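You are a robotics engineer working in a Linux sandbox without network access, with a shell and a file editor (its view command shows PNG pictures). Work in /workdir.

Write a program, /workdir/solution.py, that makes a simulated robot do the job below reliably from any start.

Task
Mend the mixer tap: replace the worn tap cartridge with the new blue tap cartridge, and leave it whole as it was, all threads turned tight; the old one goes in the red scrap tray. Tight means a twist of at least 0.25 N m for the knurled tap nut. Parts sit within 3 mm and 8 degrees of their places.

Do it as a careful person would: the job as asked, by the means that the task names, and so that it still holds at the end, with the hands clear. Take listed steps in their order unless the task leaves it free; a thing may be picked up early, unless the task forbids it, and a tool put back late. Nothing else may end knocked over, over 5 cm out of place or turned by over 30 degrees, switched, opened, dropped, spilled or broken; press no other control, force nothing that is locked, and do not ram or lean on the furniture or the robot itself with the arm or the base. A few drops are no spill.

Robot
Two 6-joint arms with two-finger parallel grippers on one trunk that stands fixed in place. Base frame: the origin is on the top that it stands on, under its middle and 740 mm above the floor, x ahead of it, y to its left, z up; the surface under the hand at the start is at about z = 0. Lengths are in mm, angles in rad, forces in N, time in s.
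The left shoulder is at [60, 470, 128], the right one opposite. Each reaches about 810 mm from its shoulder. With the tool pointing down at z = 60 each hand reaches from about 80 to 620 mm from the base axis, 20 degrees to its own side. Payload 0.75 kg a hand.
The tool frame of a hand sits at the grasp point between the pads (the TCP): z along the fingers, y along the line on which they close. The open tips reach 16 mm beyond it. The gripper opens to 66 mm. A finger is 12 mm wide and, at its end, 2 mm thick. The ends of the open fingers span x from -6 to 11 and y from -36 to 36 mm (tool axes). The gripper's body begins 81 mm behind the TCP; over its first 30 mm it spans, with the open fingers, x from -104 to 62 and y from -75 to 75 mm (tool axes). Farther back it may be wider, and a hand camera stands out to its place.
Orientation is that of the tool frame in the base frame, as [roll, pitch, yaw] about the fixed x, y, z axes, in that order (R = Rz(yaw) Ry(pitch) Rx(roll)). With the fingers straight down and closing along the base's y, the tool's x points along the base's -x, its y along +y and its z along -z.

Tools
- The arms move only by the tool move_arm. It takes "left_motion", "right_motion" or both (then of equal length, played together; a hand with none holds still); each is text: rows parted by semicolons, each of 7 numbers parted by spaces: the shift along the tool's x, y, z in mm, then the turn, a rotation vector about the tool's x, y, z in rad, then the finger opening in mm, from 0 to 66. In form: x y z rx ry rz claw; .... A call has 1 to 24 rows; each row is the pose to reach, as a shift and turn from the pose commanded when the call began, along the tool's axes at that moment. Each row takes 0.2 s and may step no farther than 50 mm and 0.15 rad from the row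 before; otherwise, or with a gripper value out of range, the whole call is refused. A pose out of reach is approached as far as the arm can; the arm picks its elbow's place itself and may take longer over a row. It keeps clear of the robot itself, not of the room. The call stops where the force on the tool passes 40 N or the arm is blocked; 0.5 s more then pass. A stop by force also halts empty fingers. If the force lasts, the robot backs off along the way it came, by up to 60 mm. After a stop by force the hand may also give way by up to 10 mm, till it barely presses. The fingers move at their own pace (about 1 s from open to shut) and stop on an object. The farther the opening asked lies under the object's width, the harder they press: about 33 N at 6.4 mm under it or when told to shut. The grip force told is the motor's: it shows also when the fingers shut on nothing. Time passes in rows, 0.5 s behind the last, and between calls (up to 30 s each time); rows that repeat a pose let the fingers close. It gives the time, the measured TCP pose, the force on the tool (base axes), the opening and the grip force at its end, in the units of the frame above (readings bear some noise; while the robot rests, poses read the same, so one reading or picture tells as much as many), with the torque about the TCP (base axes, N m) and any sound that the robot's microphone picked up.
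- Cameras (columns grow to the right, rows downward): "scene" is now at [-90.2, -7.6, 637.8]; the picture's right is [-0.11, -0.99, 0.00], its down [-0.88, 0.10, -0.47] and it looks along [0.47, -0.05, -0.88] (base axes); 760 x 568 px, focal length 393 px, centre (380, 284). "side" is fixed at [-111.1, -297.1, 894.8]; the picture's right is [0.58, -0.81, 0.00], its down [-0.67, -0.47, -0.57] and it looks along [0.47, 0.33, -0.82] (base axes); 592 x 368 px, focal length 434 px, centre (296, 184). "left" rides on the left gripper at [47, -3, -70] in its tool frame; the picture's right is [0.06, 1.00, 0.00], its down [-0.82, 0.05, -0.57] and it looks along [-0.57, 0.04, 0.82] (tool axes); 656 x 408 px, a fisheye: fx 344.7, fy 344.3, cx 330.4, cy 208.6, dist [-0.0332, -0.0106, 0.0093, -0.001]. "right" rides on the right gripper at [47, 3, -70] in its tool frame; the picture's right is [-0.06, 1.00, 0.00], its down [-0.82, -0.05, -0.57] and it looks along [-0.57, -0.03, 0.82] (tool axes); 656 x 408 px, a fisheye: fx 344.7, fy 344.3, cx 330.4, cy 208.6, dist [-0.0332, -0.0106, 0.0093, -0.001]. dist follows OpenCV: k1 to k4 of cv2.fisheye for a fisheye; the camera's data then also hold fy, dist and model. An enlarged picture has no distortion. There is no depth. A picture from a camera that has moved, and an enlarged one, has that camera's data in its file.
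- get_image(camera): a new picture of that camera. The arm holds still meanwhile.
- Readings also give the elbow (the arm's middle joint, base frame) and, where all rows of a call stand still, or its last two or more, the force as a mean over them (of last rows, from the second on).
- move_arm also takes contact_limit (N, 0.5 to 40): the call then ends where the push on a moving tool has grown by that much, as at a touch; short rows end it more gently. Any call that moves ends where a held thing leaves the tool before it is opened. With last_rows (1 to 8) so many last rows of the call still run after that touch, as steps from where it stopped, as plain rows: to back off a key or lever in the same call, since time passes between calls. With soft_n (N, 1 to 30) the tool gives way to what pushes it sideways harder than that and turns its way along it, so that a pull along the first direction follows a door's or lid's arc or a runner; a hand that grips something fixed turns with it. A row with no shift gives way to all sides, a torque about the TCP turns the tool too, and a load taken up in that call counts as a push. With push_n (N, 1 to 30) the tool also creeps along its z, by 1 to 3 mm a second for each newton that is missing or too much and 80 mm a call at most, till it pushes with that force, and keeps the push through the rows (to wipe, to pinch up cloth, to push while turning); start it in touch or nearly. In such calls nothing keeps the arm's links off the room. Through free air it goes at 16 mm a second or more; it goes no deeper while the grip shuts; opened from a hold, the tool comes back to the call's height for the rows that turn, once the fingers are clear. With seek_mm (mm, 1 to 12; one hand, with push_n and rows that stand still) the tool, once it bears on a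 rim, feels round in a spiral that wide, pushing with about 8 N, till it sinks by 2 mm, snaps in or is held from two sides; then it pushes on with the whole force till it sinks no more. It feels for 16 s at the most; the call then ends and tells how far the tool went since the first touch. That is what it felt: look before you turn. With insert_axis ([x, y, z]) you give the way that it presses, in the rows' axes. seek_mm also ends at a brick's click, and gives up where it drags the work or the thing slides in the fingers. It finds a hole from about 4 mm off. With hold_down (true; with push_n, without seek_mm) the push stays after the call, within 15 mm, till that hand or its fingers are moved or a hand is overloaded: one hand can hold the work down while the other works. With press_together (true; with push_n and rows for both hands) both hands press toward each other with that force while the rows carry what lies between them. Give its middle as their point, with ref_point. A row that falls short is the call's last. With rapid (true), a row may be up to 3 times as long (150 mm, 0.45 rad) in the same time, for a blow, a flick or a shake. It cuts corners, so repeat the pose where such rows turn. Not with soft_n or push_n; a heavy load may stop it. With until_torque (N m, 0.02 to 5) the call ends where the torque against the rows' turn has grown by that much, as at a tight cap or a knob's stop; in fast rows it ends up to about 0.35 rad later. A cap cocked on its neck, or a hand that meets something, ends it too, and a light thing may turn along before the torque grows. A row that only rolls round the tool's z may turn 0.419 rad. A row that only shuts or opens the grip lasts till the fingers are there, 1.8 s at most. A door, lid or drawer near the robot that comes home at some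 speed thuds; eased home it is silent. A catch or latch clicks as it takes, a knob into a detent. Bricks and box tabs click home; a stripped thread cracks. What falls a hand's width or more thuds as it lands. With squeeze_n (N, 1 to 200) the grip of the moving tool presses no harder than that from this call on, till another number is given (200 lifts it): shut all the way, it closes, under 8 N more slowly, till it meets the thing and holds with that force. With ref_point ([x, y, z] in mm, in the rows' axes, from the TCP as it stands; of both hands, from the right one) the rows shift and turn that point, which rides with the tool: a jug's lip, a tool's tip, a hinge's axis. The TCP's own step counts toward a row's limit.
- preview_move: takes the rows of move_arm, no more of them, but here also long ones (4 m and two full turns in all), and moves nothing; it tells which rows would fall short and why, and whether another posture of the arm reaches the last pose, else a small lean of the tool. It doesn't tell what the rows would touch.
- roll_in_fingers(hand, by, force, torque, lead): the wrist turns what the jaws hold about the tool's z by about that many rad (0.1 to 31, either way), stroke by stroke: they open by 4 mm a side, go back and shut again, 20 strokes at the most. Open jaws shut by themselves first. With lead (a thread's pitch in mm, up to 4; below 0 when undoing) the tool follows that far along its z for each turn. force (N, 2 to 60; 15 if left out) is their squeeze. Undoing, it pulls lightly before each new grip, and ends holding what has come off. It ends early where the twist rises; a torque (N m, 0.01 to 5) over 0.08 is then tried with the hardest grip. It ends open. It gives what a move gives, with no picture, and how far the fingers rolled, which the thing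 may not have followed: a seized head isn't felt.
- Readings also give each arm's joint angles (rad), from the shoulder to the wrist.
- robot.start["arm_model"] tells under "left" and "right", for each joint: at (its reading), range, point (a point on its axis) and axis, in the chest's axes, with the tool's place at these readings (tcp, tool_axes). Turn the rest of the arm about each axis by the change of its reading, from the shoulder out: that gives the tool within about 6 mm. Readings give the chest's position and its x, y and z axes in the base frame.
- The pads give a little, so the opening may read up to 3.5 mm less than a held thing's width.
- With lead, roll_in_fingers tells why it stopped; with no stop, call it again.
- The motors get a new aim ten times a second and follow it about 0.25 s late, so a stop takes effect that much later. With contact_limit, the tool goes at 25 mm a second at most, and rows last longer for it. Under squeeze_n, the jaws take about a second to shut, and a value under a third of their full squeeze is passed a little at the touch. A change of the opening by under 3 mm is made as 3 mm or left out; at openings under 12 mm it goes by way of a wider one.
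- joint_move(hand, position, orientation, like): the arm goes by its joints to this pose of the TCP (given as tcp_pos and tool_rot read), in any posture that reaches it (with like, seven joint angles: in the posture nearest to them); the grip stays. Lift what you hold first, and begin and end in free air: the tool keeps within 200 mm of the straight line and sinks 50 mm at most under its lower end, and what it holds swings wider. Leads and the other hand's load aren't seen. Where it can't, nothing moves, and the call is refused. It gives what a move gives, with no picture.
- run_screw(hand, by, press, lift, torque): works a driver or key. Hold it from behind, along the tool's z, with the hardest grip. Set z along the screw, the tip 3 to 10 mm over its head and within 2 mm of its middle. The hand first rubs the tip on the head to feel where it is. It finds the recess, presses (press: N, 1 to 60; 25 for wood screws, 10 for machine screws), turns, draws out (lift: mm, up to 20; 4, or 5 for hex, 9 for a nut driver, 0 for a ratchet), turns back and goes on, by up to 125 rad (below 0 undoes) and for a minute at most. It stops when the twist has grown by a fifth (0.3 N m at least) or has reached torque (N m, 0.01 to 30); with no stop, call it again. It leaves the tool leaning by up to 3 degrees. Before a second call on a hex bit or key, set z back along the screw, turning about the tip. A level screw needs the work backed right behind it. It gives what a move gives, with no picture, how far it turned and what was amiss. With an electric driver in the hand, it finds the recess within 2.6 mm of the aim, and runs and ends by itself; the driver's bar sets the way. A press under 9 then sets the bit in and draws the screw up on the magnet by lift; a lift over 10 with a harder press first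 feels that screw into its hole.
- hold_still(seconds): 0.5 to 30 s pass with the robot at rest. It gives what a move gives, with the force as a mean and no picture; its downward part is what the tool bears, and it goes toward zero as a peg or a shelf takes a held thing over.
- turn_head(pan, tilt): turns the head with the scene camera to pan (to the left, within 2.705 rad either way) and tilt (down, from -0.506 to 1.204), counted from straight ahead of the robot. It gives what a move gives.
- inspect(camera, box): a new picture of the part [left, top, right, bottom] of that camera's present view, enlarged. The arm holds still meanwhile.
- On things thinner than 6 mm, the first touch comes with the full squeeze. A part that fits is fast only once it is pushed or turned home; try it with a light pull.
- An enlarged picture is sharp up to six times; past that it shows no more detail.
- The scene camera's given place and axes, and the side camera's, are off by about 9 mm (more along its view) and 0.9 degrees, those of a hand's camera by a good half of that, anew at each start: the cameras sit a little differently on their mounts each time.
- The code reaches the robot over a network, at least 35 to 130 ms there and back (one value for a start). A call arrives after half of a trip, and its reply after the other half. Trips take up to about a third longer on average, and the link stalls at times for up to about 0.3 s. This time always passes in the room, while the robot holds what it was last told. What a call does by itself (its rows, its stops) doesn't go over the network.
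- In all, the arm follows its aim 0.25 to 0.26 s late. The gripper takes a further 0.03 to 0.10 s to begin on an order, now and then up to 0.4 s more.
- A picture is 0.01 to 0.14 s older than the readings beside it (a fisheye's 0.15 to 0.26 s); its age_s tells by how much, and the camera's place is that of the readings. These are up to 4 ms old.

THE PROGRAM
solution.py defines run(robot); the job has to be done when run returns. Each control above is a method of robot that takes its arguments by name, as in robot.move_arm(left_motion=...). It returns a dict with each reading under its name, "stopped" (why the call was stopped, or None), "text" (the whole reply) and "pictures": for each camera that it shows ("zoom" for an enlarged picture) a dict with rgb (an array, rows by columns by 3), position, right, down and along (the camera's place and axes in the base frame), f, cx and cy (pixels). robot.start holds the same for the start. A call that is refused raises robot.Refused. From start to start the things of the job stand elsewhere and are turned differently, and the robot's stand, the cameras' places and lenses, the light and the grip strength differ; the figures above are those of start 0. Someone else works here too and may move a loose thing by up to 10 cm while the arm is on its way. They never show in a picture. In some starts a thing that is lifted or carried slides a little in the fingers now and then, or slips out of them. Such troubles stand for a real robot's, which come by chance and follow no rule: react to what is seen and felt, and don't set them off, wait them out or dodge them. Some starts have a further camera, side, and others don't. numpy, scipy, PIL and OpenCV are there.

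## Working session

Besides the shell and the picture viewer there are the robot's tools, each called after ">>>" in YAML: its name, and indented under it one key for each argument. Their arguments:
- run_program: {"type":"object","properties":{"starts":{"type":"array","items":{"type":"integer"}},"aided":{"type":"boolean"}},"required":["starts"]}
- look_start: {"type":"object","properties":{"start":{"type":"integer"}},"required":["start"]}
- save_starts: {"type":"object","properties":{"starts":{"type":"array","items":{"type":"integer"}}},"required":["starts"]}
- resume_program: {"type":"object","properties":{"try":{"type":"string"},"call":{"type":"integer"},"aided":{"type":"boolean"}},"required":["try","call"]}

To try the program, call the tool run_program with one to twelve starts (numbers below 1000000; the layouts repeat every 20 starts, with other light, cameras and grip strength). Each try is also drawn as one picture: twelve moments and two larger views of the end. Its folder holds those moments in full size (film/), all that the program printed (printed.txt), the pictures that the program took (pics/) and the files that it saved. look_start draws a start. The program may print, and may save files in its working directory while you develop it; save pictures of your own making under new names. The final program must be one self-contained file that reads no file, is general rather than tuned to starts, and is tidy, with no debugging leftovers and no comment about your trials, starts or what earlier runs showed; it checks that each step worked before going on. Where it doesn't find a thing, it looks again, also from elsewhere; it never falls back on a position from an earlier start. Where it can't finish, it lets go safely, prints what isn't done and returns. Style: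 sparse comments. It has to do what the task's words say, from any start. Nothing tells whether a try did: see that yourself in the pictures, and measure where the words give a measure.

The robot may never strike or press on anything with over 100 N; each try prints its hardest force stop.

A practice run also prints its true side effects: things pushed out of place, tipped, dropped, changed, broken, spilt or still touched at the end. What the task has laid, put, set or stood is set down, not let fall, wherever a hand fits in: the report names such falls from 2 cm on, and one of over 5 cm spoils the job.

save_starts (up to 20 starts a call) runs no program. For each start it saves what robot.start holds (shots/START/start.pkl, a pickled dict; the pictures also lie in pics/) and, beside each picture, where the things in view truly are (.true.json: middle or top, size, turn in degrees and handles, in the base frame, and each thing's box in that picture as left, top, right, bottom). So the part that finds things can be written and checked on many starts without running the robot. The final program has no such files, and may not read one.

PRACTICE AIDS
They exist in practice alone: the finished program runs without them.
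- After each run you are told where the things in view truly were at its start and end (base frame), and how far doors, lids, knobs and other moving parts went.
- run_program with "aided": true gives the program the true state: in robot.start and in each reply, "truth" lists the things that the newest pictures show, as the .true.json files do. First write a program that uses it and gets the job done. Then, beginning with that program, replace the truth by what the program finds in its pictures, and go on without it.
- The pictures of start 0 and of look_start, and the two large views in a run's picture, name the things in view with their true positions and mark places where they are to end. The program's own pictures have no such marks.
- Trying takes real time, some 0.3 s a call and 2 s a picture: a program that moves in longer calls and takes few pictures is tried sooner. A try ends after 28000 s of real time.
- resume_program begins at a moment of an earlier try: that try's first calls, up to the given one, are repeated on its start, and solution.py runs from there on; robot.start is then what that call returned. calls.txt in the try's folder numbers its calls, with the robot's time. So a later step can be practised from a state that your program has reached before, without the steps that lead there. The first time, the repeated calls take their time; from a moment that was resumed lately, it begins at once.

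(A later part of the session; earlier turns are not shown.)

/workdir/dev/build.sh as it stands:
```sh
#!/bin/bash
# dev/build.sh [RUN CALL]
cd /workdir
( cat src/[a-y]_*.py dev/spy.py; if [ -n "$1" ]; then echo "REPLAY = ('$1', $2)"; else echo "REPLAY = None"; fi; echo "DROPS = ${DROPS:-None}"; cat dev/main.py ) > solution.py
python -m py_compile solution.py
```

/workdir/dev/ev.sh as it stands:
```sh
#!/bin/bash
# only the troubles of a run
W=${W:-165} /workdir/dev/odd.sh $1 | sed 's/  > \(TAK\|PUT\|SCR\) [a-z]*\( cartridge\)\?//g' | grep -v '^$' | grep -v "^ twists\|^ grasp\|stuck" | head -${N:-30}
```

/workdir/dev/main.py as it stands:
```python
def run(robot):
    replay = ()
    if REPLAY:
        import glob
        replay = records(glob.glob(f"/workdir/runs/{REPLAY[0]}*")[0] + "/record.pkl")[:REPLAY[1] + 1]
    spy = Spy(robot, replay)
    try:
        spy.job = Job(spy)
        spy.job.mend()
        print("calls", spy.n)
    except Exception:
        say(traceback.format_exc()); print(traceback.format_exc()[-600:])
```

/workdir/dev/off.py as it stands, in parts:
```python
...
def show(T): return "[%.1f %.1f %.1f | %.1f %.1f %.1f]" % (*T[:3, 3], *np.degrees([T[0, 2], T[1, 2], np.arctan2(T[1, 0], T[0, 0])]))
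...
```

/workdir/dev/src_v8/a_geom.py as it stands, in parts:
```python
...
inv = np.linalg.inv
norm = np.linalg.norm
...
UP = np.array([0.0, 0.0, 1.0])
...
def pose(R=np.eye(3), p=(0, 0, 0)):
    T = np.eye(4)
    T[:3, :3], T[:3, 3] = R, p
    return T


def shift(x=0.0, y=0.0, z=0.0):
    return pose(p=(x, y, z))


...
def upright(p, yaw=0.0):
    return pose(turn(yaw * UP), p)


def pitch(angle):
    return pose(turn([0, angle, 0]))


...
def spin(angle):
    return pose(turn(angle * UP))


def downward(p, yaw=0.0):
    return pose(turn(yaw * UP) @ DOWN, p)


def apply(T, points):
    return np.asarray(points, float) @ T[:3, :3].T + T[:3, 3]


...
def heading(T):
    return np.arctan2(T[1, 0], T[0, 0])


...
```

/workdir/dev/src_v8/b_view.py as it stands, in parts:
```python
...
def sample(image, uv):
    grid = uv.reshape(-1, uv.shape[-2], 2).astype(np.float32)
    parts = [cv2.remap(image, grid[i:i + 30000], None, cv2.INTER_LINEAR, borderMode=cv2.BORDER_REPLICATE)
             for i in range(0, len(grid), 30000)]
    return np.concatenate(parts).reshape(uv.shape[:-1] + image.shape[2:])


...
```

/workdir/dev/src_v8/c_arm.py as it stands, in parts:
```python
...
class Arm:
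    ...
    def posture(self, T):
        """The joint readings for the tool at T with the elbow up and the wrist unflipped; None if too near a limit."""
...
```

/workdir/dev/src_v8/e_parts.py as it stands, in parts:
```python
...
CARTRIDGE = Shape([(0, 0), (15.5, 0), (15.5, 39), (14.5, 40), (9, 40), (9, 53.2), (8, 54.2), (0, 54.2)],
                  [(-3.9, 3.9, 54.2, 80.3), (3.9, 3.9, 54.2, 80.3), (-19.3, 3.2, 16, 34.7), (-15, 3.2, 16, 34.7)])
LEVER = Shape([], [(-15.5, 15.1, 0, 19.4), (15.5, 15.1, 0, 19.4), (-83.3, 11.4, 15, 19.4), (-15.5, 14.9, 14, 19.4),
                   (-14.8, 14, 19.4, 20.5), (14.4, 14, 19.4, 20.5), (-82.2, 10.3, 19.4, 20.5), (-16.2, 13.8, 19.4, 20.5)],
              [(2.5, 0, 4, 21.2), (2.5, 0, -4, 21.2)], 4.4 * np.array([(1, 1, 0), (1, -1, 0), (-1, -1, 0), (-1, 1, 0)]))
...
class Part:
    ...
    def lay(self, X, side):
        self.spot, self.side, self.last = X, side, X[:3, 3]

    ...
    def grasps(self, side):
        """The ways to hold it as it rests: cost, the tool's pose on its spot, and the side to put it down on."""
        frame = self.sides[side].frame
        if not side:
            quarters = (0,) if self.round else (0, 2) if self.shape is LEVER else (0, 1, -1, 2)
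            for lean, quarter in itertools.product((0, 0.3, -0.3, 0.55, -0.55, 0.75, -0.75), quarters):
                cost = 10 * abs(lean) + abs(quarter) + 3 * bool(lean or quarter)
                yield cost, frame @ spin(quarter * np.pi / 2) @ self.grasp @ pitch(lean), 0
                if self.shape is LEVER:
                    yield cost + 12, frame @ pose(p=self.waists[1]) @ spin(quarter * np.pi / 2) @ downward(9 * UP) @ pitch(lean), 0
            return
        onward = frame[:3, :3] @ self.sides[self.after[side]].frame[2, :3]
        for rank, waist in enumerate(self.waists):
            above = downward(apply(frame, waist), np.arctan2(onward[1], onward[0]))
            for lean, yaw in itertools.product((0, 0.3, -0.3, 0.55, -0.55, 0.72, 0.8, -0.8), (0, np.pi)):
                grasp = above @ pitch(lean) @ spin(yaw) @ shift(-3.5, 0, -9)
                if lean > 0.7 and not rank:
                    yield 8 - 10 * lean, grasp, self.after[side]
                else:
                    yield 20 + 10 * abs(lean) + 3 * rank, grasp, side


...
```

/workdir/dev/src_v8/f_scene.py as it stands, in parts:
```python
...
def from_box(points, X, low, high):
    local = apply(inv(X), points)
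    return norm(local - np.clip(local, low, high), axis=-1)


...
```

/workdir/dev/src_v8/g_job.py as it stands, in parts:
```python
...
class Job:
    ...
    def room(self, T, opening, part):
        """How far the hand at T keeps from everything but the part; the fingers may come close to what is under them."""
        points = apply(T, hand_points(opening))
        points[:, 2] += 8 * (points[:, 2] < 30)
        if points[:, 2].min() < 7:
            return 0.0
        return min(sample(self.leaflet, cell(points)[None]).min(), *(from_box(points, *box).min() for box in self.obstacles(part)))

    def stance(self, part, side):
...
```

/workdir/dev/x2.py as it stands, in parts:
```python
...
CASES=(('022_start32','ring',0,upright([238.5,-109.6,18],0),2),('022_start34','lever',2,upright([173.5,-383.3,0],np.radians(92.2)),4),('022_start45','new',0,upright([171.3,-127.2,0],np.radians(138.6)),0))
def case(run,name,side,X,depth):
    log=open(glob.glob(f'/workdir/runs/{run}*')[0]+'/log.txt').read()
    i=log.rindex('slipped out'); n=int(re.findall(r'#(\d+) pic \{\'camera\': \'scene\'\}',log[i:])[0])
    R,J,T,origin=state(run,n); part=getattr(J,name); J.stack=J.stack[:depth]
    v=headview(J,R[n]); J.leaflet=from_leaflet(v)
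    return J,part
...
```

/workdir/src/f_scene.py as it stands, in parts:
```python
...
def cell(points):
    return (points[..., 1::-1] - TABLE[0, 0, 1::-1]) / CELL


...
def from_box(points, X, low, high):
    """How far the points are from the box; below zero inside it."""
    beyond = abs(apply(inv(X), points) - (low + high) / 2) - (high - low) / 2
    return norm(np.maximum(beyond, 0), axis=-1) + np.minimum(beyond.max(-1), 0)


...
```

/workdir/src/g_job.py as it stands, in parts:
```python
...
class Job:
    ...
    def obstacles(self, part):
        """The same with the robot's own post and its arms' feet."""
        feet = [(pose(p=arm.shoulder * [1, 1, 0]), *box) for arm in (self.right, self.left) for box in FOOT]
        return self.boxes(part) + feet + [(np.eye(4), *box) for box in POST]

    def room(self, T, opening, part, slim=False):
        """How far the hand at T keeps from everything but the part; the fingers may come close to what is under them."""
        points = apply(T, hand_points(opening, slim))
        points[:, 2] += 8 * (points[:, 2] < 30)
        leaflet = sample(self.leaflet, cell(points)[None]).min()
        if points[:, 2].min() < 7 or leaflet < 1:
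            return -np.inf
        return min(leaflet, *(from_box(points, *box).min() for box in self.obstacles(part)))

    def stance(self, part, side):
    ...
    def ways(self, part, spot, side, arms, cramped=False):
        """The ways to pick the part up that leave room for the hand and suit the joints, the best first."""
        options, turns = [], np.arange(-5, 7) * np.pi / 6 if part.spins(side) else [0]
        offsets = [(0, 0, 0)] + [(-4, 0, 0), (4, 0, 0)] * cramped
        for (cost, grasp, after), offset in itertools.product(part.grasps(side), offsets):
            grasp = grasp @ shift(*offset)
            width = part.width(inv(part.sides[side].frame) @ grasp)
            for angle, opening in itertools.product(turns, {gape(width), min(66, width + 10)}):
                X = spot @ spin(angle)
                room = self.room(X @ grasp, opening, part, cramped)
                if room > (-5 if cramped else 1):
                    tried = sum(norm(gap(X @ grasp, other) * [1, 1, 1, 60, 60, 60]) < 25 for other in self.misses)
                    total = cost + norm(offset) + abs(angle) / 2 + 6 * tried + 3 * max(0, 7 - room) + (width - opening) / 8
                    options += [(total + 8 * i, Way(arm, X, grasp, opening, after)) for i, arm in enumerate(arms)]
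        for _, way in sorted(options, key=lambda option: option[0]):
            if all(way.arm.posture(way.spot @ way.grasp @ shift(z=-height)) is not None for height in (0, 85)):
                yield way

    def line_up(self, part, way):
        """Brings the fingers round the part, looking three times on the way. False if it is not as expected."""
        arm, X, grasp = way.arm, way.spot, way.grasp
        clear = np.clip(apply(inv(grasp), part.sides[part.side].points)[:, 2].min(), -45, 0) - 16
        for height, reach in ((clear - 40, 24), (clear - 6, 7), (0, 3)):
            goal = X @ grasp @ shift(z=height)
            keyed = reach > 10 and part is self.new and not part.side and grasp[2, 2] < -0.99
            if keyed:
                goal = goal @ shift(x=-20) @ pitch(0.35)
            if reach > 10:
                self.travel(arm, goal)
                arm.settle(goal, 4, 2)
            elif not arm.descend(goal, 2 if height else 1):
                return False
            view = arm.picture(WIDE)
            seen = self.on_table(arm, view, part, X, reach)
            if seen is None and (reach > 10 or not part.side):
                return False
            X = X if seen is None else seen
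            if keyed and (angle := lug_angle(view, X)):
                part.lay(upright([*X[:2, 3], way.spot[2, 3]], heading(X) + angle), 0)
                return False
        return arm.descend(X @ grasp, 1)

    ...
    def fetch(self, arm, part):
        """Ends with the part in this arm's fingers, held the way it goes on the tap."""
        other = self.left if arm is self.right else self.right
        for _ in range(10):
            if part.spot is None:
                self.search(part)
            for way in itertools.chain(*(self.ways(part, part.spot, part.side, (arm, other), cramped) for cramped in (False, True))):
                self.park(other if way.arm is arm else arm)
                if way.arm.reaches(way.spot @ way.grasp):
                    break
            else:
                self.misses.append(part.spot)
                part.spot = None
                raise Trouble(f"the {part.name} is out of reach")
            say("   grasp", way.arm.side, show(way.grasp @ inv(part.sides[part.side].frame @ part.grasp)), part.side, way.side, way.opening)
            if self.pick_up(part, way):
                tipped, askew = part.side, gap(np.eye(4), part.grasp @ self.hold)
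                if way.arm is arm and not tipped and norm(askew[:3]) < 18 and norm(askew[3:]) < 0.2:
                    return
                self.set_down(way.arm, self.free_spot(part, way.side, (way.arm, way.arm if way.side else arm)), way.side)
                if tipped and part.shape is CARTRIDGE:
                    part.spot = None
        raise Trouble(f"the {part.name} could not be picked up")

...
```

```bash
cd /workdir && cat > dev/x4.py <<'E'
__name__='x'
exec(open('/workdir/dev/x2.py').read())
run,name,side,X,depth=CASES[2]
J,part=case(run,name,side,X,depth)
for X in (X, upright([173,-124,0],np.radians(138))):
  o=[]
  for cost,g,after in part.grasps(0):
    for off in [(0,0,0),(-4,0,0),(4,0,0),(0,0,-8)]:
      for a in (0,0.785):
        for op in (18,30):
          o.append((round(J.room(X@spin(a)@g@shift(*off),op,part,True),1),off,a,op,show(X@spin(a)@g)))
  for k in sorted(o)[::-1][:4]: print(k)
  for k in [k for k in sorted(o)[::-1] if not k[2]][:4]: print(k)
E
python dev/x4.py; grep -m3 -A3 "grasp right" runs/020_start20/log.txt >/dev/null; grep "g=3[0-9]" runs/020_start2[0-3]/log.txt | grep -o " w=[0-9]\.[0-9]" | sort | uniq -c | paste -sd' '
```

```text
(np.float64(-0.3), (4, 0, 0), 0.785, 18, '[171.5 -129.7 72.0 | 1.1 -16.9 93.6]')
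(np.float64(-0.6), (4, 0, 0), 0.785, 30, '[171.5 -129.7 72.0 | 1.1 -16.9 93.6]')
(np.float64(-0.7), (4, 0, 0), 0.785, 18, '[171.5 -129.7 72.0 | 0.0 0.0 93.6]')
(np.float64(-1.1), (4, 0, 0), 0.785, 30, '[171.5 -129.7 72.0 | 0.0 0.0 93.6]')
(np.float64(-7.9), (4, 0, 0), 0, 18, '[169.6 -129.1 72.0 | -19.8 -22.5 48.6]')
(np.float64(-8.0), (4, 0, 0), 0, 18, '[169.6 -129.1 72.0 | -25.8 -29.3 48.6]')
(np.float64(-8.2), (4, 0, 0), 0, 18, '[169.6 -129.1 72.0 | -11.2 -12.7 48.6]')
(np.float64(-8.3), (0, 0, -8), 0, 18, '[169.6 -129.1 72.0 | -19.8 -22.5 48.6]')
(np.float64(3.0), (4, 0, 0), 0.785, 18, '[173.1 -126.5 72.0 | 0.9 -16.9 93.0]')
(np.float64(2.7), (4, 0, 0), 0.785, 30, '[173.1 -126.5 72.0 | 0.9 -16.9 93.0]')
(np.float64(2.1), (4, 0, 0), 0.785, 18, '[173.1 -126.5 72.0 | 0.0 0.0 93.0]')
(np.float64(1.9), (4, 0, 0), 0.785, 30, '[173.1 -126.5 72.0 | 0.0 0.0 93.0]')
(np.float64(-5.2), (4, 0, 0), 0, 18, '[171.3 -125.9 72.0 | -11.3 -12.6 48.0]')
(np.float64(-5.3), (4, 0, 0), 0, 18, '[171.3 -125.9 72.0 | -20.0 -22.3 48.0]')
(np.float64(-5.3), (0, 0, -8), 0, 18, '[171.3 -125.9 72.0 | -11.3 -12.6 48.0]')
(np.float64(-5.6), (0, 0, -8), 0, 18, '[171.3 -125.9 72.0 | -20.0 -22.3 48.0]')
    137  w=7.0
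```

```bash
cd /workdir && python - <<'E'
def sub(f,a,b):
    s=open(f).read(); assert s.count(a)==1,(f,a,s.count(a)); open(f,'w').write(s.replace(a,b))
A,G,P,F='src/c_arm.py','src/g_job.py','src/e_parts.py','src/f_scene.py'
sub(P,'''else (0, 1, -1, 2)
''','''else np.arange(-1.5, 2.5, 0.5)
''')
sub(P,'''3 * bool(lean or quarter)
''','''3 * bool(lean or quarter) + 30 * (quarter % 1)
''')
sub(G,'''                if tipped and part.shape is CARTRIDGE:
''','''                if part.shape is CARTRIDGE and (tipped or abs(np.sin(2 * heading(way.grasp))) > 0.5):
''')
E
for s in 32 34 45; do grep -B1 "RECOVER.*slipped" runs/022_start$s/log.txt | tail -2 | cut -c1-60; done; dev/build.sh 022_start32 101; head -c 600 runs/022_start32/calls.txt
```

```text
  #101 t=118.5 r 9 [ 30.97 -37.75  -8.72  -0.    -0.    -0. 
! RECOVER ring the ring slipped out of the fingers [-30.1 -3
  #48 t=50.2 r 11 [ 36.77 -84.47  16.08   0.01  -0.12   0.04
! RECOVER lever the lever slipped out of the fingers [-36.0 
  #269 t=324.2 r 13 [ 11.82   7.87 -13.42   0.    -0.28  -0.
! RECOVER blue cartridge the blue cartridge slipped out of t
1 3.5 s move_arm
2 3.5 s inspect
3 7.0 s move_arm
4 7.0 s inspect
5 8.6 s turn_head
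6 9.7 s hold_still
7 9.8 s get_image
8 10.1 s inspect
9 12.2 s turn_head
10 13.3 s hold_still
11 13.4 s get_image
12 14.5 s turn_head
13 15.6 s hold_still
14 15.6 s get_image
15 17.1 s turn_head
16 18.2 s hold_still
17 18.3 s get_image
18 20.2 s turn_head
19 21.2 s hold_still
20 21.3 s get_image
21 22.8 s turn_head
22 23.9 s hold_still
23 24.0 s get_image
24 24.4 s inspect
25 31.6 s turn_head
26 35.2 s move_arm
27 35.2 s inspect
28 37.3 s move_arm
29 38.1 s move_arm
30 38.2 s inspect
31 39.1 s move_arm
32 39.9 
```

>>> resume_program:
  try: "022_start32"
  call: 101
  aided: true

```text
start 32: the program ran to its end; ended at 818 s after 558 calls; force stops 1, the hardest at 54 N; side effects: none; picture: runs/023_start32/film.png
truly, at the start (base frame, mm): blue tap cartridge middle [252.0, -271.0, 40.0], turned 23.0 degrees; chrome dome middle [250.0, -50.0, 131.0], turned -90.0 degrees; mixer lever middle [216.0, -50.0, 178.0], turned -90.0 degrees; red scrap tray top [220.0, 280.0, 4.0], turned -90.0 degrees; mixer tap leaflet middle [521.0, 1.0, 133.0], turned -101.0 degrees; red scrap tray middle [220.0, 280.0, 13.0], turned -90.0 degrees
truly, at the end (base frame, mm): blue tap cartridge middle [248.0, -50.0, 140.0], turned -90.0 degrees; chrome dome middle [250.0, -51.0, 131.0], turned -90.0 degrees; mixer lever middle [216.0, -50.0, 178.0], turned -90.0 degrees; worn tap cartridge middle [209.0, 289.0, 44.0], turned -91.0 degrees; red scrap tray top [220.0, 280.0, 4.0], turned -90.0 degrees; red scrap tray middle [220.0, 280.0, 13.0], turned -90.0 degrees
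The tap is mended and the worn cartridge is in the tray.
calls 659
```

```bash
cd /workdir && N=30 W=200 dev/ev.sh 023; dev/build.sh 022_start34 48
```

```text
 #101 t=118.5 r 15 [142.03 -160.62 169.35 -0.01 0.01 -0.02 19. ] p=[221.0, -83.8, 215.3] w=19.2 heard: thud
 ! RECOVER ring the ring slipped out of the fingers [-30.1 -34.8 217.4 | 0.1 -0.2 180.0]
 SEATED ring [5.8 2.7 0.9 | -0.0 -0.0 0.0] 0.1 TRUE c=-28 -51 23 foot=18 yaw=105 tilt=180
 search ring [230.29 -107.57 20. ] 0.02 0.74 0.24 [238.6 -109.7 18.0 | 0.0 0.0 -0.3] TRUE c=240 -110 23 foot=18 yaw=105 tilt=180
 #125 t=162.2 r 1 [1.27 -1.03 4.8 0. 0.01 0. 45. ] p=[215.2, -101.8, 33.9] w=44.2 stopped in row 1 (right hand): the force on the tool passed its limit at 54 N (the readings are from after the stop); 
 search ring [233.31 -105.55 20. ] 0.02 0.64 0.15 [238.5 -109.6 18.0 | 0.0 0.0 -0.3] TRUE c=240 -110 23 foot=18 yaw=105 tilt=180
 in hand ring [8.0 -0.0 3.0 | -32.2 0.1 0.1] 0.71 at [-26.4 -63.6 40.8 | -6.9 -3.4 -149.5] TRUE c=-30 -59 47 foot=42 yaw=106 tilt=179 [0.71]
 search blue cartridge [200.27 -170.8 20. ] 0.02 0.00 0.00 [195.0 -177.6 0.0 | 0.0 0.0 175.7] TRUE c=269 -280 40 foot=0 yaw=113 tilt=0
 search blue cartridge [159.92 -205.64 20. ] 0.02 0.00 0.00 [124.7 -185.7 0.0 | 0.0 0.0 110.3] TRUE c=269 -280 40 foot=0 yaw=113 tilt=0
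 search blue cartridge [389.7 -146.67 20. ] 0.02 0.00 0.00 [396.8 -150.4 0.0 | 0.0 0.0 -10.6] TRUE c=269 -280 40 foot=0 yaw=113 tilt=0
 search blue cartridge [107.49 -184.62 20. ] 0.02 0.00 0.00 [106.1 -206.8 0.0 | 0.0 0.0 138.4] TRUE c=269 -280 40 foot=0 yaw=113 tilt=0
 search blue cartridge [396.69 -105.78 20. ] 0.02 0.00 0.00 [367.8 -110.2 0.0 | 0.0 0.0 171.3] TRUE c=269 -280 40 foot=0 yaw=113 tilt=0
 search blue cartridge [262.75 -277.39 20. ] 0.02 0.74 0.13 [267.8 -279.3 0.0 | 0.0 0.0 116.3] TRUE c=269 -280 40 foot=0 yaw=113 tilt=0
 in hand blue cartridge [-1.3 0.4 -10.8 | -0.1 -0.3 89.8] 0.74 at [52.7 -156.2 9.1 | 0.5 1.8 0.1] TRUE c=51 -154 48 foot=8 yaw=1 tilt=0 [0.36, 0.74]
 on table nut [383.3 -341.9 5.7 | -0.2 -0.2 -0.1] 0.0 TRUE c=328 -401 14 foot=0 yaw=-67 tilt=0
 search nut [321.86 -397.69 20. ] 0.02 0.82 0.31 0.46 [326.3 -401.6 0.0 | 0.0 0.0 -0.3] TRUE c=328 -401 14 foot=0 yaw=-67 tilt=0
```

>>> resume_program:
  try: "022_start34"
  call: 48
  aided: true

```text
start 34: the program ran to its end; ended at 277 s after 117 calls; force stops 0; side effects: none; picture: runs/024_start34/film.png
truly, at the start (base frame, mm): blue tap cartridge middle [196.0, -172.0, 40.0], turned 154.0 degrees; chrome dome middle [350.0, -150.0, 131.0], turned -90.0 degrees; mixer lever middle [315.0, -150.0, 178.0], turned -90.0 degrees; red scrap tray top [320.0, 180.0, 4.0], turned -90.0 degrees; mixer tap leaflet middle [571.0, -246.0, 133.0], turned -88.0 degrees; red scrap tray middle [320.0, 180.0, 13.0], turned -90.0 degrees
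truly, at the end (base frame, mm): blue tap cartridge middle [196.0, -172.0, 40.0], turned 154.0 degrees; chrome dome middle [350.0, -150.0, 131.0], turned -90.0 degrees; mixer lever middle [171.0, -356.0, 10.0], turned 3.0 degrees; worn tap cartridge middle [348.0, -150.0, 140.0], turned -90.0 degrees; red scrap tray top [320.0, 180.0, 4.0], turned -90.0 degrees; red scrap tray middle [320.0, 180.0, 13.0], turned -90.0 degrees; mixer tap leaflet middle [571.0, -246.0, 133.0], turned -88.0 degrees
Stopped: the lever is out of reach. Not done: take off the lever; take off the dome; take off the ring; take off the nut; put the worn cartridge in the tray; fit the blue cartridge; fit the nut; fit the ring; fit the dome; fit the lever
calls 165
```

```bash
cd /workdir && N=30 W=200 dev/ev.sh 024; dev/build.sh 022_start45 269
```

```text
 #48 t=50.2 r 13 [62.41 -162.43 168.5 0.01 -0.21 0.03 20. ] p=[309.9, -230.9, 202.0] w=20.3 heard: thud
 ! RECOVER lever the lever slipped out of the fingers [-36.0 -81.6 201.6 | 6.9 0.1 178.3]
 SEATED lever [-1.8 5.7 1.7 | -0.0 0.1 2.9] 0.36 TRUE c=-179 -206 10 foot=0 yaw=93 tilt=180
 search lever [168.6 -350.16 20. ] 0.02 0.37 0.07 0.67 0.27 0.22 [173.6 -383.2 0.0 | 0.0 0.0 92.3] TRUE c=178 -353 10 foot=0 yaw=93 tilt=180
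 preview 6 right hand would fall short: row 6 (row 6: the arm would meet the robot's body; short by 86.0 mm and 0.0 rad; no clear posture reaches the last pose from here)
 preview 10 right hand would fall short: row 10 (row 10: the arm would meet the robot's body; short by 87.0 mm and 0.0 rad; no clear posture reaches the last pose from here)
 preview 6 right hand would fall short: row 6 (row 6: the arm would meet the robot's body; short by 86.0 mm and 0.0 rad; no clear posture reaches the last pose from here)
 preview 10 right hand would fall short: row 10 (row 10: the arm would meet the robot's body; short by 87.0 mm and 0.0 rad; no clear posture reaches the last pose from here)
 preview 6 right hand would fall short: row 6 (row 6: the arm would meet the robot's body; short by 86.0 mm and 0.0 rad; no clear posture reaches the last pose from here)
 preview 10 right hand would fall short: row 10 (row 10: the arm would meet the robot's body; short by 88.0 mm and 0.0 rad; no clear posture reaches the last pose from here)
 preview 6 right hand would fall short: row 6 (row 6: the arm would meet the robot's body; short by 86.0 mm and 0.0 rad; no clear posture reaches the last pose from here)
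 preview 10 right hand would fall short: row 10 (row 10: the arm would meet the robot's body; short by 88.0 mm and 0.0 rad; no clear posture reaches the last pose from here)
 ! RECOVER lever the lever is out of reach [-71.9 -261.7 298.5 | -0.0 0.5 -179.2]
 SEATED lever [-0.6 7.0 -4.0 | -0.1 0.0 3.2] 0.39 TRUE c=-179 -206 10 foot=0 yaw=93 tilt=180
 search lever [169.1 -349.89 20. ] 0.02 0.40 0.11 0.65 0.28 0.24 [173.6 -383.2 0.0 | 0.0 0.0 92.3] TRUE c=178 -353 10 foot=0 yaw=93 tilt=180
 preview 6 right hand would fall short: row 6 (row 6: the arm would meet the robot's body; short by 86.0 mm and 0.0 rad; no clear posture reaches the last pose from here)
 preview 10 right hand would fall short: row 10 (row 10: the arm would meet the robot's body; short by 88.0 mm and 0.0 rad; no clear posture reaches the last pose from here)
 preview 6 right hand would fall short: row 6 (row 6: the arm would meet the robot's body; short by 86.0 mm and 0.0 rad; no clear posture reaches the last pose from here)
 preview 10 right hand would fall short: row 10 (row 10: the arm would meet the robot's body; short by 88.0 mm and 0.0 rad; no clear posture reaches the last pose from here)
 preview 6 right hand would fall short: row 6 (row 6: the arm would meet the robot's body; short by 86.0 mm and 0.0 rad; no clear posture reaches the last pose from here)
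 preview 10 right hand would fall short: row 10 (row 10: the arm would meet the robot's body; short by 88.0 mm and 0.0 rad; no clear posture reaches the last pose from here)
 preview 6 right hand would fall short: row 6 (row 6: the arm would meet the robot's body; short by 86.0 mm and 0.0 rad; no clear posture reaches the last pose from here)
 preview 10 right hand would fall short: row 10 (row 10: the arm would meet the robot's body; short by 88.0 mm and 0.0 rad; no clear posture reaches the last pose from here)
 ! RECOVER lever the lever is out of reach [-70.9 -262.3 299.7 | 0.1 0.8 -179.1]
 SEATED lever [-1.0 6.7 -2.7 | 0.2 0.0 3.2] 0.41 TRUE c=-179 -206 10 foot=0 yaw=93 tilt=180
 search lever [168.86 -349.86 20. ] 0.02 0.38 0.07 0.67 0.28 0.23 [173.7 -383.3 0.0 | 0.0 0.0 92.3] TRUE c=178 -353 10 foot=0 yaw=93 tilt=180
 preview 6 right hand would fall short: row 6 (row 6: the arm would meet the robot's body; short by 89.0 mm and 0.017 rad; no clear posture reaches the last pose from here; it does with the tool turned
 preview 10 right hand would fall short: row 10 (row 10: the arm would meet the robot's body; short by 89.0 mm and 0.017 rad; no clear posture reaches the last pose from here)
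 preview 6 right hand would fall short: row 6 (row 6: the arm would meet the robot's body; short by 89.0 mm and 0.017 rad; no clear posture reaches the last pose from here; it does with the tool turned
 preview 10 right hand would fall short: row 10 (row 10: the arm would meet the robot's body; short by 89.0 mm and 0.017 rad; no clear posture reaches the last pose from here)
```

>>> resume_program:
  try: "022_start45"
  call: 269
  aided: true

```text
start 45: the program ran to its end; ended at 1795 s after 896 calls; force stops 32, the hardest at 56 N; side effects: none; picture: runs/025_start45/film.png
truly, at the start (base frame, mm): blue tap cartridge middle [127.0, -115.0, 40.0], turned 137.0 degrees; chrome dome middle [250.0, -150.0, 131.0], turned -90.0 degrees; mixer lever middle [216.0, -150.0, 178.0], turned -90.0 degrees; red scrap tray top [220.0, 180.0, 4.0], turned -90.0 degrees; mixer tap leaflet middle [474.0, -280.0, 133.0], turned -100.0 degrees
truly, at the end (base frame, mm): blue tap cartridge middle [116.0, -85.0, 14.0], turned -90.0 degrees; knurled tap nut middle [138.0, -22.0, 14.0], turned 180.0 degrees; hot limit ring middle [66.0, -142.0, 5.0], turned -89.0 degrees; chrome dome middle [208.0, -311.0, 31.0], turned -90.0 degrees; mixer lever middle [51.0, -214.0, 7.0], turned -90.0 degrees; worn tap cartridge middle [209.0, 190.0, 44.0], turned -90.0 degrees; red scrap tray top [220.0, 180.0, 4.0], turned -90.0 degrees; mixer tap leaflet middle [474.0, -280.0, 133.0], turned -100.0 degrees; red scrap tray middle [220.0, 180.0, 13.0], turned -90.0 degrees
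Stopped: the blue cartridge slipped out of the fingers. Not done: fit the blue cartridge; fit the nut; fit the ring; fit the dome; fit the lever
calls 1165
```

```bash
cd /workdir && N=30 W=200 dev/ev.sh 025
```

```text
 ! RECOVER nut the nut slipped out of the fingers [0.7 -1.1 200.3 | -0.6 -0.8 179.8]
 SEATED nut [-2.7 -2.0 14.6 | -1.3 -0.6 -0.0] 0.62 TRUE c=-1 -1 143 foot=122 yaw=-92 tilt=13
 in hand nut [4.6 -0.1 -0.3 | -7.0 -0.7 0.2] 0.71 at [6.5 -1.5 199.3 | -7.1 -1.6 0.2] TRUE c=4 -1 213 foot=196 yaw=-90 tilt=8 [0.71]
 ! RECOVER blue cartridge the blue cartridge slipped out of the fingers [-89.3 33.7 75.2 | 13.0 -14.2 134.5]
 search blue cartridge [166.17 -121.64 20. ] 0.02 0.76 0.14 [171.3 -127.2 0.0 | 0.0 0.0 138.1] TRUE c=173 -124 40 foot=0 yaw=-132 tilt=2
 #300 t=381.2 r 1 [-5.38 1.08 4.67 0. -0.03 -0.01 30. ] p=[161.0, -126.4, 74.4] w=30.0 stopped in row 1 (right hand): the force on the tool passed its limit at 45 N (the readings are from after the sto
 search blue cartridge [166.14 -121.59 20. ] 0.02 0.74 0.15 [171.4 -127.1 0.0 | 0.0 0.0 140.9] TRUE c=173 -124 40 foot=0 yaw=-132 tilt=2
 on table blue cartridge [173.1 -129.4 -2.4 | -0.4 0.8 145.8] 0.53 TRUE c=173 -124 40 foot=0 yaw=-132 tilt=2
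 on table blue cartridge [173.5 -130.6 -2.3 | -0.2 2.0 139.3] 0.0 TRUE c=173 -124 40 foot=0 yaw=-132 tilt=2
 #328 t=415.9 r 7 [-0.91 2.93 -39.87 -0. -0. -0.01 20. ] p=[157.6, -124.4, 71.9] w=19.9 stopped in row 6 (right hand): the force on the tool passed its limit at 45 N (the readings are from after the st
 #329 t=417.1 r 20 [355.34 -61.35 -116.6 -0.33 -0.36 1.72 20. ] p=[155.8, -122.2, 77.8] w=19.9 stopped in row 4 (right hand): the force on the tool passed its limit at 40 N (the readings are from after
 ! travel 1]
 #330 t=418.4 r 21 [355.77 -63.56 -109.63 -0.33 -0.36 1.71 20. ] p=[154.1, -121.4, 89.9] w=19.9 stopped in row 4 (right hand): the force on the tool passed its limit at 40 N (the readings are from afte
 ! travel 1]
 ! RECOVER blue cartridge the right arm was stopped on its way [-91.0 32.1 90.9 | 2.7 -21.4 -78.4]
 SEATED blue cartridge [-3.3 0.4 -6.8 | 0.0 -0.5 -5.1] 0.1 TRUE c=-84 23 40 foot=0 yaw=-132 tilt=2
 search blue cartridge [165.59 -121.59 20. ] 0.02 0.79 0.13 [171.5 -127.1 0.0 | 0.0 0.0 -131.3] TRUE c=173 -124 40 foot=0 yaw=-132 tilt=2
 #359 t=462.7 r 1 [-0.66 0.55 4.94 0. -0.02 -0. 32. ] p=[159.7, -130.8, 70.0] w=32.8 stopped in row 1 (right hand): the force on the tool passed its limit at 42 N (the readings are from after the stop)
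 search blue cartridge [165.58 -121.68 20. ] 0.02 0.71 0.16 [171.5 -127.1 0.0 | 0.0 0.0 -131.3] TRUE c=173 -124 40 foot=0 yaw=-132 tilt=2
 #383 t=493.1 r 1 [-5.73 1.22 3.18 0. -0.02 -0.02 30. ] p=[160.2, -126.3, 73.0] w=30.0 stopped in row 1 (right hand): the force on the tool passed its limit at 42 N (the readings are from after the sto
 search blue cartridge [166.07 -121.46 20. ] 0.02 0.67 0.14 [171.6 -127.1 0.0 | 0.0 0.0 134.8] TRUE c=173 -124 40 foot=0 yaw=-132 tilt=2
 on table blue cartridge [171.9 -128.7 -4.1 | -0.5 0.6 142.3] 0.51 TRUE c=173 -124 40 foot=0 yaw=-132 tilt=2
 on table blue cartridge [173.3 -129.7 -1.6 | -0.6 1.7 138.7] 0.48 TRUE c=173 -124 40 foot=0 yaw=-132 tilt=2
 on table blue cartridge [173.5 -130.0 -1.7 | -0.4 2.0 139.2] 0.0 TRUE c=173 -124 40 foot=0 yaw=-132 tilt=2
 search blue cartridge [165.4 -121.57 20. ] 0.02 0.67 0.16 [171.4 -127.0 0.0 | 0.0 0.0 -131.8] TRUE c=173 -124 40 foot=0 yaw=-132 tilt=2
 #433 t=556.4 r 1 [-1.06 1.54 3.42 0.01 -0.01 -0. 32. ] p=[158.8, -131.1, 69.2] w=32.8 stopped in row 1 (right hand): the force on the tool passed its limit at 48 N (the readings are from after the sto
 search blue cartridge [166.12 -121.49 20. ] 0.02 0.57 0.15 [171.5 -127.1 0.0 | 0.0 0.0 139.4] TRUE c=173 -124 40 foot=0 yaw=-132 tilt=2
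 search blue cartridge [166.12 -121.49 20. ] 0.15 0.12 0.17 [193.0 -122.3 21.4 | -24.7 -2.1 -173.6] TRUE c=173 -124 40 foot=0 yaw=-132 tilt=2
 search blue cartridge [120.54 -134.12 20. ] 0.02 0.00 0.14 [181.8 -106.4 0.0 | 0.0 0.0 -125.9] TRUE c=173 -124 40 foot=0 yaw=-132 tilt=2
 search blue cartridge [142.78 -57.12 20. ] 0.02 0.00 0.00 [134.5 -37.5 0.0 | 0.0 0.0 137.5] TRUE c=173 -124 40 foot=0 yaw=-132 tilt=2
```

```bash
cd /workdir && N=300 W=175 dev/ev.sh 025 | grep -v "search.* 0.[01]. 0.[0-2]. " | tail -n +28 | cut -c1-175 | sed 's/stopped in row . (right hand): the force on the tool passed its limit at/STOP/; s/blue cartridge/blue/g' | tail -48
```

```text
 on table blue [173.2 -129.2 -4.8 | -0.4 1.5 -132.5] 0.0 TRUE c=173 -124 40 foot=0 yaw=-132 tilt=2
 search blue [166.07 -121.46 20. ] 0.02 0.57 0.15 [171.4 -127.0 0.0 | 0.0 0.0 -131.9] TRUE c=173 -124 40 foot=0 yaw=-132 tilt=2
 #803 t=1179.3 r 1 [-2.68 -0.84 11.19 0. -0.02 -0. 30. ] p=[162.5, -129.1, 82.3] w=30.0 STOP 56 N (the read
 search blue [165.54 -121.53 20. ] 0.02 0.58 0.15 [171.4 -127.0 0.0 | 0.0 0.0 139.5] TRUE c=173 -124 40 foot=0 yaw=-132 tilt=2
 on table blue [172.7 -128.3 -6.4 | -0.5 0.5 135.2] 0.4 TRUE c=173 -124 40 foot=0 yaw=-132 tilt=2
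 search blue [166.01 -121.37 20. ] 0.02 0.57 0.15 [171.5 -127.1 0.0 | 0.0 0.0 140.2] TRUE c=173 -124 40 foot=0 yaw=-132 tilt=2
 #841 t=1257.2 r 1 [-2.11 0.58 7.09 0.01 -0.03 -0.01 32. ] p=[159.0, -129.5, 70.6] w=32.8 STOP 42 N (the re
 ! RECOVER blue the blue could not be picked up [-89.7 44.6 106.3 | 6.4 -30.0 97.3]
 SEATED blue [-1.9 0.1 -9.7 | 0.7 -0.7 2.1] 0.1 TRUE c=-84 23 40 foot=0 yaw=-132 tilt=2
 search blue [165.7 -121.5 20. ] 0.02 0.56 0.15 [171.4 -127.1 0.0 | 0.0 0.0 138.3] TRUE c=173 -124 40 foot=0 yaw=-132 tilt=2
 #883 t=1326.5 r 1 [-1.38 1.88 3.3 0.01 -0.01 0. 26. ] p=[158.3, -131.2, 69.1] w=25.8 STOP 48 N (the readin
 search blue [165.7 -121.45 20. ] 0.02 0.57 0.18 [171.5 -127.1 0.0 | 0.0 0.0 140.1] TRUE c=173 -124 40 foot=0 yaw=-132 tilt=2
 on table blue [172.8 -130.1 -1.9 | -0.5 1.7 140.0] 0.53 TRUE c=173 -124 40 foot=0 yaw=-132 tilt=2
 on table blue [173.9 -129.0 -5.4 | -0.6 1.9 138.8] 0.0 TRUE c=173 -124 40 foot=0 yaw=-132 tilt=2
 search blue [165.54 -121.53 20. ] 0.02 0.58 0.15 [171.4 -127.0 0.0 | 0.0 0.0 -131.9] TRUE c=173 -124 40 foot=0 yaw=-132 tilt=2
 #931 t=1410.2 r 2 [-2.84 1.21 11.79 -0. -0.02 0. 30. ] p=[160.0, -128.9, 82.1] w=30.0 STOP 49 N (the readi
 search blue [165.54 -121.53 20. ] 0.02 0.59 0.16 [171.4 -127.1 0.0 | 0.0 0.0 -131.3] TRUE c=173 -124 40 foot=0 yaw=-132 tilt=2
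 on table blue [172.9 -129.7 -0.8 | -0.7 1.0 -131.6] 0.53 TRUE c=173 -124 40 foot=0 yaw=-132 tilt=2
 on table blue [173.6 -129.9 -1.4 | -0.7 1.6 -131.2] 0.0 TRUE c=173 -124 40 foot=0 yaw=-132 tilt=2
 #959 t=1448.3 r 7 [-0.51 2.98 -40.1 -0. -0. -0.01 30. ] p=[157.9, -125.0, 75.7] w=30.0 STOP 40 N (the read
 #960 t=1449.5 r 19 [337.87 -112.01 -122.34 -0.31 -0.33 1.56 30. ] p=[156.0, -123.2, 81.1] w=30.0 STOP 40 N
 ! travel ]
 search blue [166.07 -121.46 20. ] 0.02 0.59 0.16 [171.4 -127.1 0.0 | 0.0 0.0 -131.8] TRUE c=173 -124 40 foot=0 yaw=-132 tilt=2
 #989 t=1488.8 r 1 [-0.72 1.18 4.1 0. -0.01 -0. 32. ] p=[159.3, -131.2, 69.7] w=32.8 STOP 48 N (the reading
 search blue [166.07 -121.46 20. ] 0.02 0.58 0.16 [171.5 -127.1 0.0 | 0.0 0.0 -131.9] TRUE c=173 -124 40 foot=0 yaw=-132 tilt=2
 #1012 t=1532.0 r 1 [-2.71 0.39 11.54 0. -0.02 -0. 30. ] p=[161.4, -128.9, 82.5] w=30.0 STOP 55 N (the read
 search blue [166.07 -121.46 20. ] 0.02 0.57 0.17 [171.4 -127.0 0.0 | 0.0 0.0 139.3] TRUE c=173 -124 40 foot=0 yaw=-132 tilt=2
 on table blue [172.5 -129.1 -0.7 | -0.2 0.7 150.4] 0.51 TRUE c=173 -124 40 foot=0 yaw=-132 tilt=2
 on table blue [172.9 -129.4 -1.2 | -0.2 0.8 144.3] 0.54 TRUE c=173 -124 40 foot=0 yaw=-132 tilt=2
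 on table blue [173.4 -130.0 -1.4 | -0.5 1.6 140.6] 0.0 TRUE c=173 -124 40 foot=0 yaw=-132 tilt=2
 #1041 t=1580.7 r 7 [-0.63 2.91 -39.86 -0. -0. -0.01 30. ] p=[157.9, -124.2, 72.7] w=29.6 STOP 54 N (the re
 #1042 t=1582.0 r 20 [354.63 -71.99 -112.22 -0.34 -0.36 1.69 30. ] p=[154.2, -121.6, 81.4] w=30.0 STOP 40 N
 ! travel ]
 search blue [166.07 -121.55 20. ] 0.02 0.54 0.17 [171.5 -127.1 0.0 | 0.0 0.0 140.4] TRUE c=173 -124 40 foot=0 yaw=-132 tilt=2
 #1067 t=1629.1 r 1 [-1.82 1.15 5.86 0.01 -0.02 -0. 32. ] p=[158.3, -130.0, 70.3] w=32.8 STOP 41 N (the rea
 search blue [165.53 -121.63 20. ] 0.02 0.61 0.14 [171.5 -127.1 0.0 | 0.0 0.0 -131.1] TRUE c=173 -124 40 foot=0 yaw=-132 tilt=2
 #1087 t=1659.5 r 2 [0.66 1.11 14.84 -0. -0.02 0.01 30. ] p=[160.2, -131.8, 92.2] w=30.0 STOP 50 N (the rea
 ! RECOVER blue the blue could not be picked up [-87.3 18.2 123.3 | 0.6 -2.2 92.4]
 SEATED blue [-3.2 -0.0 -6.8 | 1.7 0.3 -10.4] 0.1 TRUE c=-84 23 40 foot=0 yaw=-132 tilt=2
 search blue [165.46 -121.63 20. ] 0.02 0.56 0.13 [171.5 -127.1 0.0 | 0.0 0.0 138.3] TRUE c=173 -124 40 foot=0 yaw=-132 tilt=2
 on table blue [171.5 -128.9 -3.5 | -0.5 0.7 141.0] 0.53 TRUE c=173 -124 40 foot=0 yaw=-132 tilt=2
 on table blue [173.3 -130.3 -1.7 | -0.7 1.2 146.1] 0.46 TRUE c=173 -124 40 foot=0 yaw=-132 tilt=2
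 on table blue [174.0 -129.4 -2.7 | -0.6 1.4 138.8] 0.0 TRUE c=173 -124 40 foot=0 yaw=-132 tilt=2
 #1124 t=1730.5 r 7 [-0.75 2.94 -39.88 -0. -0. -0.01 30. ] p=[157.6, -124.1, 67.5] w=30.0 STOP 51 N (the re
 #1125 t=1731.7 r 20 [353.59 -79.96 -121.01 -0.33 -0.34 1.67 30. ] p=[154.3, -122.7, 77.6] w=30.0 STOP 40 N
 ! travel ]
 search blue [165.47 -121.53 20. ] 0.02 0.55 0.16 [171.4 -127.1 0.0 | 0.0 0.0 138.2] TRUE c=173 -124 40 foot=0 yaw=-132 tilt=2
 #1160 t=1785.3 r 2 [0. 0. 0. 0. 0. 0. 0.] p=[165.2, -131.0, 68.7] w=16.0 STOP 42 N (the readings are from 
```

```bash
cd /workdir && python - <<'E'
def sub(f,a,b):
    s=open(f).read(); assert s.count(a)==1,(f,a,s.count(a)); open(f,'w').write(s.replace(a,b))
A,G,P,F='src/c_arm.py','src/g_job.py','src/e_parts.py','src/f_scene.py'
sub(P,'''else np.arange(-1.5, 2.5, 0.5)
''','''else (0, 1, -1, 2)
''')
sub(P,''' + 30 * (quarter % 1)
''','''
''')
sub(P,'''                if self.shape is LEVER:
                    yield cost + 12, frame @ pose(p=self.waists[1]) @ spin(quarter * np.pi / 2) @ downward(9 * UP) @ pitch(lean), 0
''','''                if self.shape is LEVER:
                    yield cost + 12, frame @ pose(p=self.waists[1]) @ spin(quarter * np.pi / 2) @ downward(9 * UP) @ pitch(lean), 0
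                elif self.shape is CARTRIDGE and abs(lean) > 0.5:
                    for eighth in (0, np.pi / 4):
                        yield cost + 12, frame @ spin(quarter * np.pi / 2 + eighth) @ downward(32 * UP) @ pitch(lean) @ shift(-3.5, 0, -9), 0
''')
sub(G,'''                if part.shape is CARTRIDGE and (tipped or abs(np.sin(2 * heading(way.grasp))) > 0.5):
''','''                if tipped and part.shape is CARTRIDGE:
''')
sub(G,'''room > (-5 if cramped else 1):''','''room > 1:''')
sub(G,'''        for _ in range(10):
            if part.spot is None:
''','''        for _ in range(min(10, 15 - len(self.misses))):
            if part.spot is None:
''')
sub(F,'''    """How far the points are from the box; below zero inside it."""
    beyond = abs(apply(inv(X), points) - (low + high) / 2) - (high - low) / 2
    return norm(np.maximum(beyond, 0), axis=-1) + np.minimum(beyond.max(-1), 0)
''','''    local = apply(inv(X), points)
    return norm(local - np.clip(local, low, high), axis=-1)
''')
sub(G,'''        leaflet = sample(self.leaflet, cell(points)[None]).min()
        if points[:, 2].min() < 7 or leaflet < 1:
            return -np.inf
        return min(leaflet, *(from_box(points, *box).min() for box in self.obstacles(part)))
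''','''        if points[:, 2].min() < 7:
            return 0.0
        return min(sample(self.leaflet, cell(points)[None]).min(), *(from_box(points, *box).min() for box in self.obstacles(part)))
''')
E
cat > dev/x4.py <<'E'
__name__='x'
exec(open('/workdir/dev/x2.py').read())
for run,name,side,X,depth in CASES[::2]:
    J,part=case(run,name,side,X,depth)
    if name=='ring': J.dome.lay(upright([204,-211,0]),0); J.lever.lay(upright([130,-150,0]),0)
    else: J.nut.lay(upright([145,-19,0]),0); J.ring.lay(upright([73,-139,0]),0)
    for c in (False,True):
      W=list(J.ways(part,X,side,(J.right,J.left),c)); print('==',run,len(W))
      for w in W[:4]: print(w.arm.side,show(w.spot@w.grasp),w.opening,w.side,round(J.room(w.spot@w.grasp,w.opening,part,c),1),w.arm.posture(w.spot@w.grasp).round(2))
E
python dev/x4.py;  OMP_NUM_THREADS=1 python dev/x3.py 60
```

```text
== 022_start32 0
== 022_start32 6
right [238.5 -111.6 35.0 | -0.0 39.1 90.0] 43.0 0 1.7 [0.89 0.14 2.34 1.49 0.44 1.12]
right [238.5 -111.6 35.0 | -0.0 39.1 90.0] 37.0 0 1.7 [0.89 0.14 2.34 1.49 0.44 1.12]
right [234.2 -112.1 32.3 | 33.8 19.5 30.0] 45.0 0 1.8 [ 1.38  0.17  2.3  -1.37  0.55 -1.1 ]
right [238.5 -114.5 32.3 | -0.0 39.1 90.0] 45.0 0 1.6 [0.89 0.14 2.35 1.52 0.45 1.09]
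== 022_start45 12
right [171.2 -125.5 41.5 | 1.9 -29.9 93.6] 46.0 0 6.7 [ 1.34  0.52  1.57 -0.15  1.59  2.89]
right [171.2 -125.5 41.5 | 1.9 -29.9 93.6] 40.0 0 6.7 [ 1.34  0.52  1.57 -0.15  1.59  2.89]
right [170.8 -118.5 36.2 | 2.5 -39.0 -86.4] 46.0 0 7.0 [ 1.36  0.67  1.39 -0.19  1.8  -0.24]
right [171.1 -123.6 41.0 | 2.5 -39.0 93.6] 46.0 0 11.3 [ 1.36  0.65  1.42 -0.19  1.8   2.9 ]
== 022_start45 30
right [171.2 -125.5 41.5 | 1.9 -29.9 93.6] 46.0 0 6.8 [ 1.34  0.52  1.57 -0.15  1.59  2.89]
right [171.2 -125.5 41.5 | 1.9 -29.9 93.6] 40.0 0 7.0 [ 1.34  0.52  1.57 -0.15  1.59  2.89]
right [170.8 -118.5 36.2 | 2.5 -39.0 -86.4] 46.0 0 9.5 [ 1.36  0.67  1.39 -0.19  1.8  -0.24]
right [171.1 -123.6 41.0 | 2.5 -39.0 93.6] 46.0 0 11.3 [ 1.36  0.65  1.42 -0.19  1.8   2.9 ]
19 of 480  tight 1
Counter({('ring', 1): 7, ('lever', 0): 3, ('new', 1): 2, ('lever', 2): 2, ('worn', 1): 2, ('nut', 0): 2, ('new', 0): 1})
lever 2 [-42. -57.  18.] [210. -95.  18.]
lever 0 [-40.  71.  18.] [211.  33.  18.]
lever 0 [-69.  24.  18.] [178. -19.  18.]
lever 0 [-30. -51.  18.] [216. -95.  18.]
lever 2 [-14. -65.  18.] [ 240. -110.   18.]
new 1 [-106. -103.    0.] [ 258. -247.    0.]
new 1 [-30.  59.  18.] [156. -52.  18.]
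new 0 [54. 30. 18.] [300. -14.  18.]
nut 0 [67. 15. 18.] [ 321. -141.   18.]
nut 0 [143. -72.   0.] [ 347. -176.    0.]
ring 1 [  97. -316.    0.] [ 277. -429.    0.]
ring 1 [  88. -157.    0.] [ 271. -270.    0.]
ring 1 [  98. -192.    0.] [ 344. -236.    0.]
ring 1 [68.  1. 18.] [ 322. -155.   18.]
ring 1 [ 152. -109.    0.] [ 356. -214.    0.]
ring 1 [   3. -103.    0.] [ 207. -207.    0.]
ring 1 [ 43. -24.  18.] [297. -69.  18.]
worn 1 [-68. -35.  18.] [183. -73.  18.]
worn 1 [-30.  45.  18.] [ 224. -111.   18.]
```

```bash
cd /workdir && python - <<'E'
def sub(f,a,b):
    s=open(f).read(); assert s.count(a)==1,(f,a,s.count(a)); open(f,'w').write(s.replace(a,b))
G='src/g_job.py'
sub(G,'''(reach > 10 or not part.side):''','''(reach > 10 or not part.side and grasp[2, 2] < -0.95):''')
E
dev/build.sh 022_start45 269
```

```text
(no output)
```

>>> resume_program:
  try: "022_start45"
  call: 269
  aided: true

```text
start 45: the program ran to its end; ended at 406 s after 59 calls; force stops 0; side effects: none; picture: runs/026_start45/film.png
truly, at the start (base frame, mm): blue tap cartridge middle [127.0, -115.0, 40.0], turned 137.0 degrees; chrome dome middle [250.0, -150.0, 131.0], turned -90.0 degrees; mixer lever middle [216.0, -150.0, 178.0], turned -90.0 degrees; red scrap tray top [220.0, 180.0, 4.0], turned -90.0 degrees; mixer tap leaflet middle [474.0, -280.0, 133.0], turned -100.0 degrees
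truly, at the end (base frame, mm): blue tap cartridge middle [103.0, -88.0, 40.0], turned 90.0 degrees; knurled tap nut middle [138.0, -22.0, 14.0], turned 180.0 degrees; hot limit ring middle [66.0, -142.0, 5.0], turned -89.0 degrees; chrome dome middle [208.0, -311.0, 31.0], turned -90.0 degrees; mixer lever middle [51.0, -214.0, 7.0], turned -90.0 degrees; worn tap cartridge middle [209.0, 190.0, 44.0], turned -90.0 degrees; red scrap tray top [220.0, 180.0, 4.0], turned -90.0 degrees; mixer tap leaflet middle [474.0, -280.0, 133.0], turned -100.0 degrees; red scrap tray middle [220.0, 180.0, 13.0], turned -90.0 degrees
Stopped: the right arm was stopped on its way. Not done: fit the blue cartridge; fit the nut; fit the ring; fit the dome; fit the lever
calls 328
```

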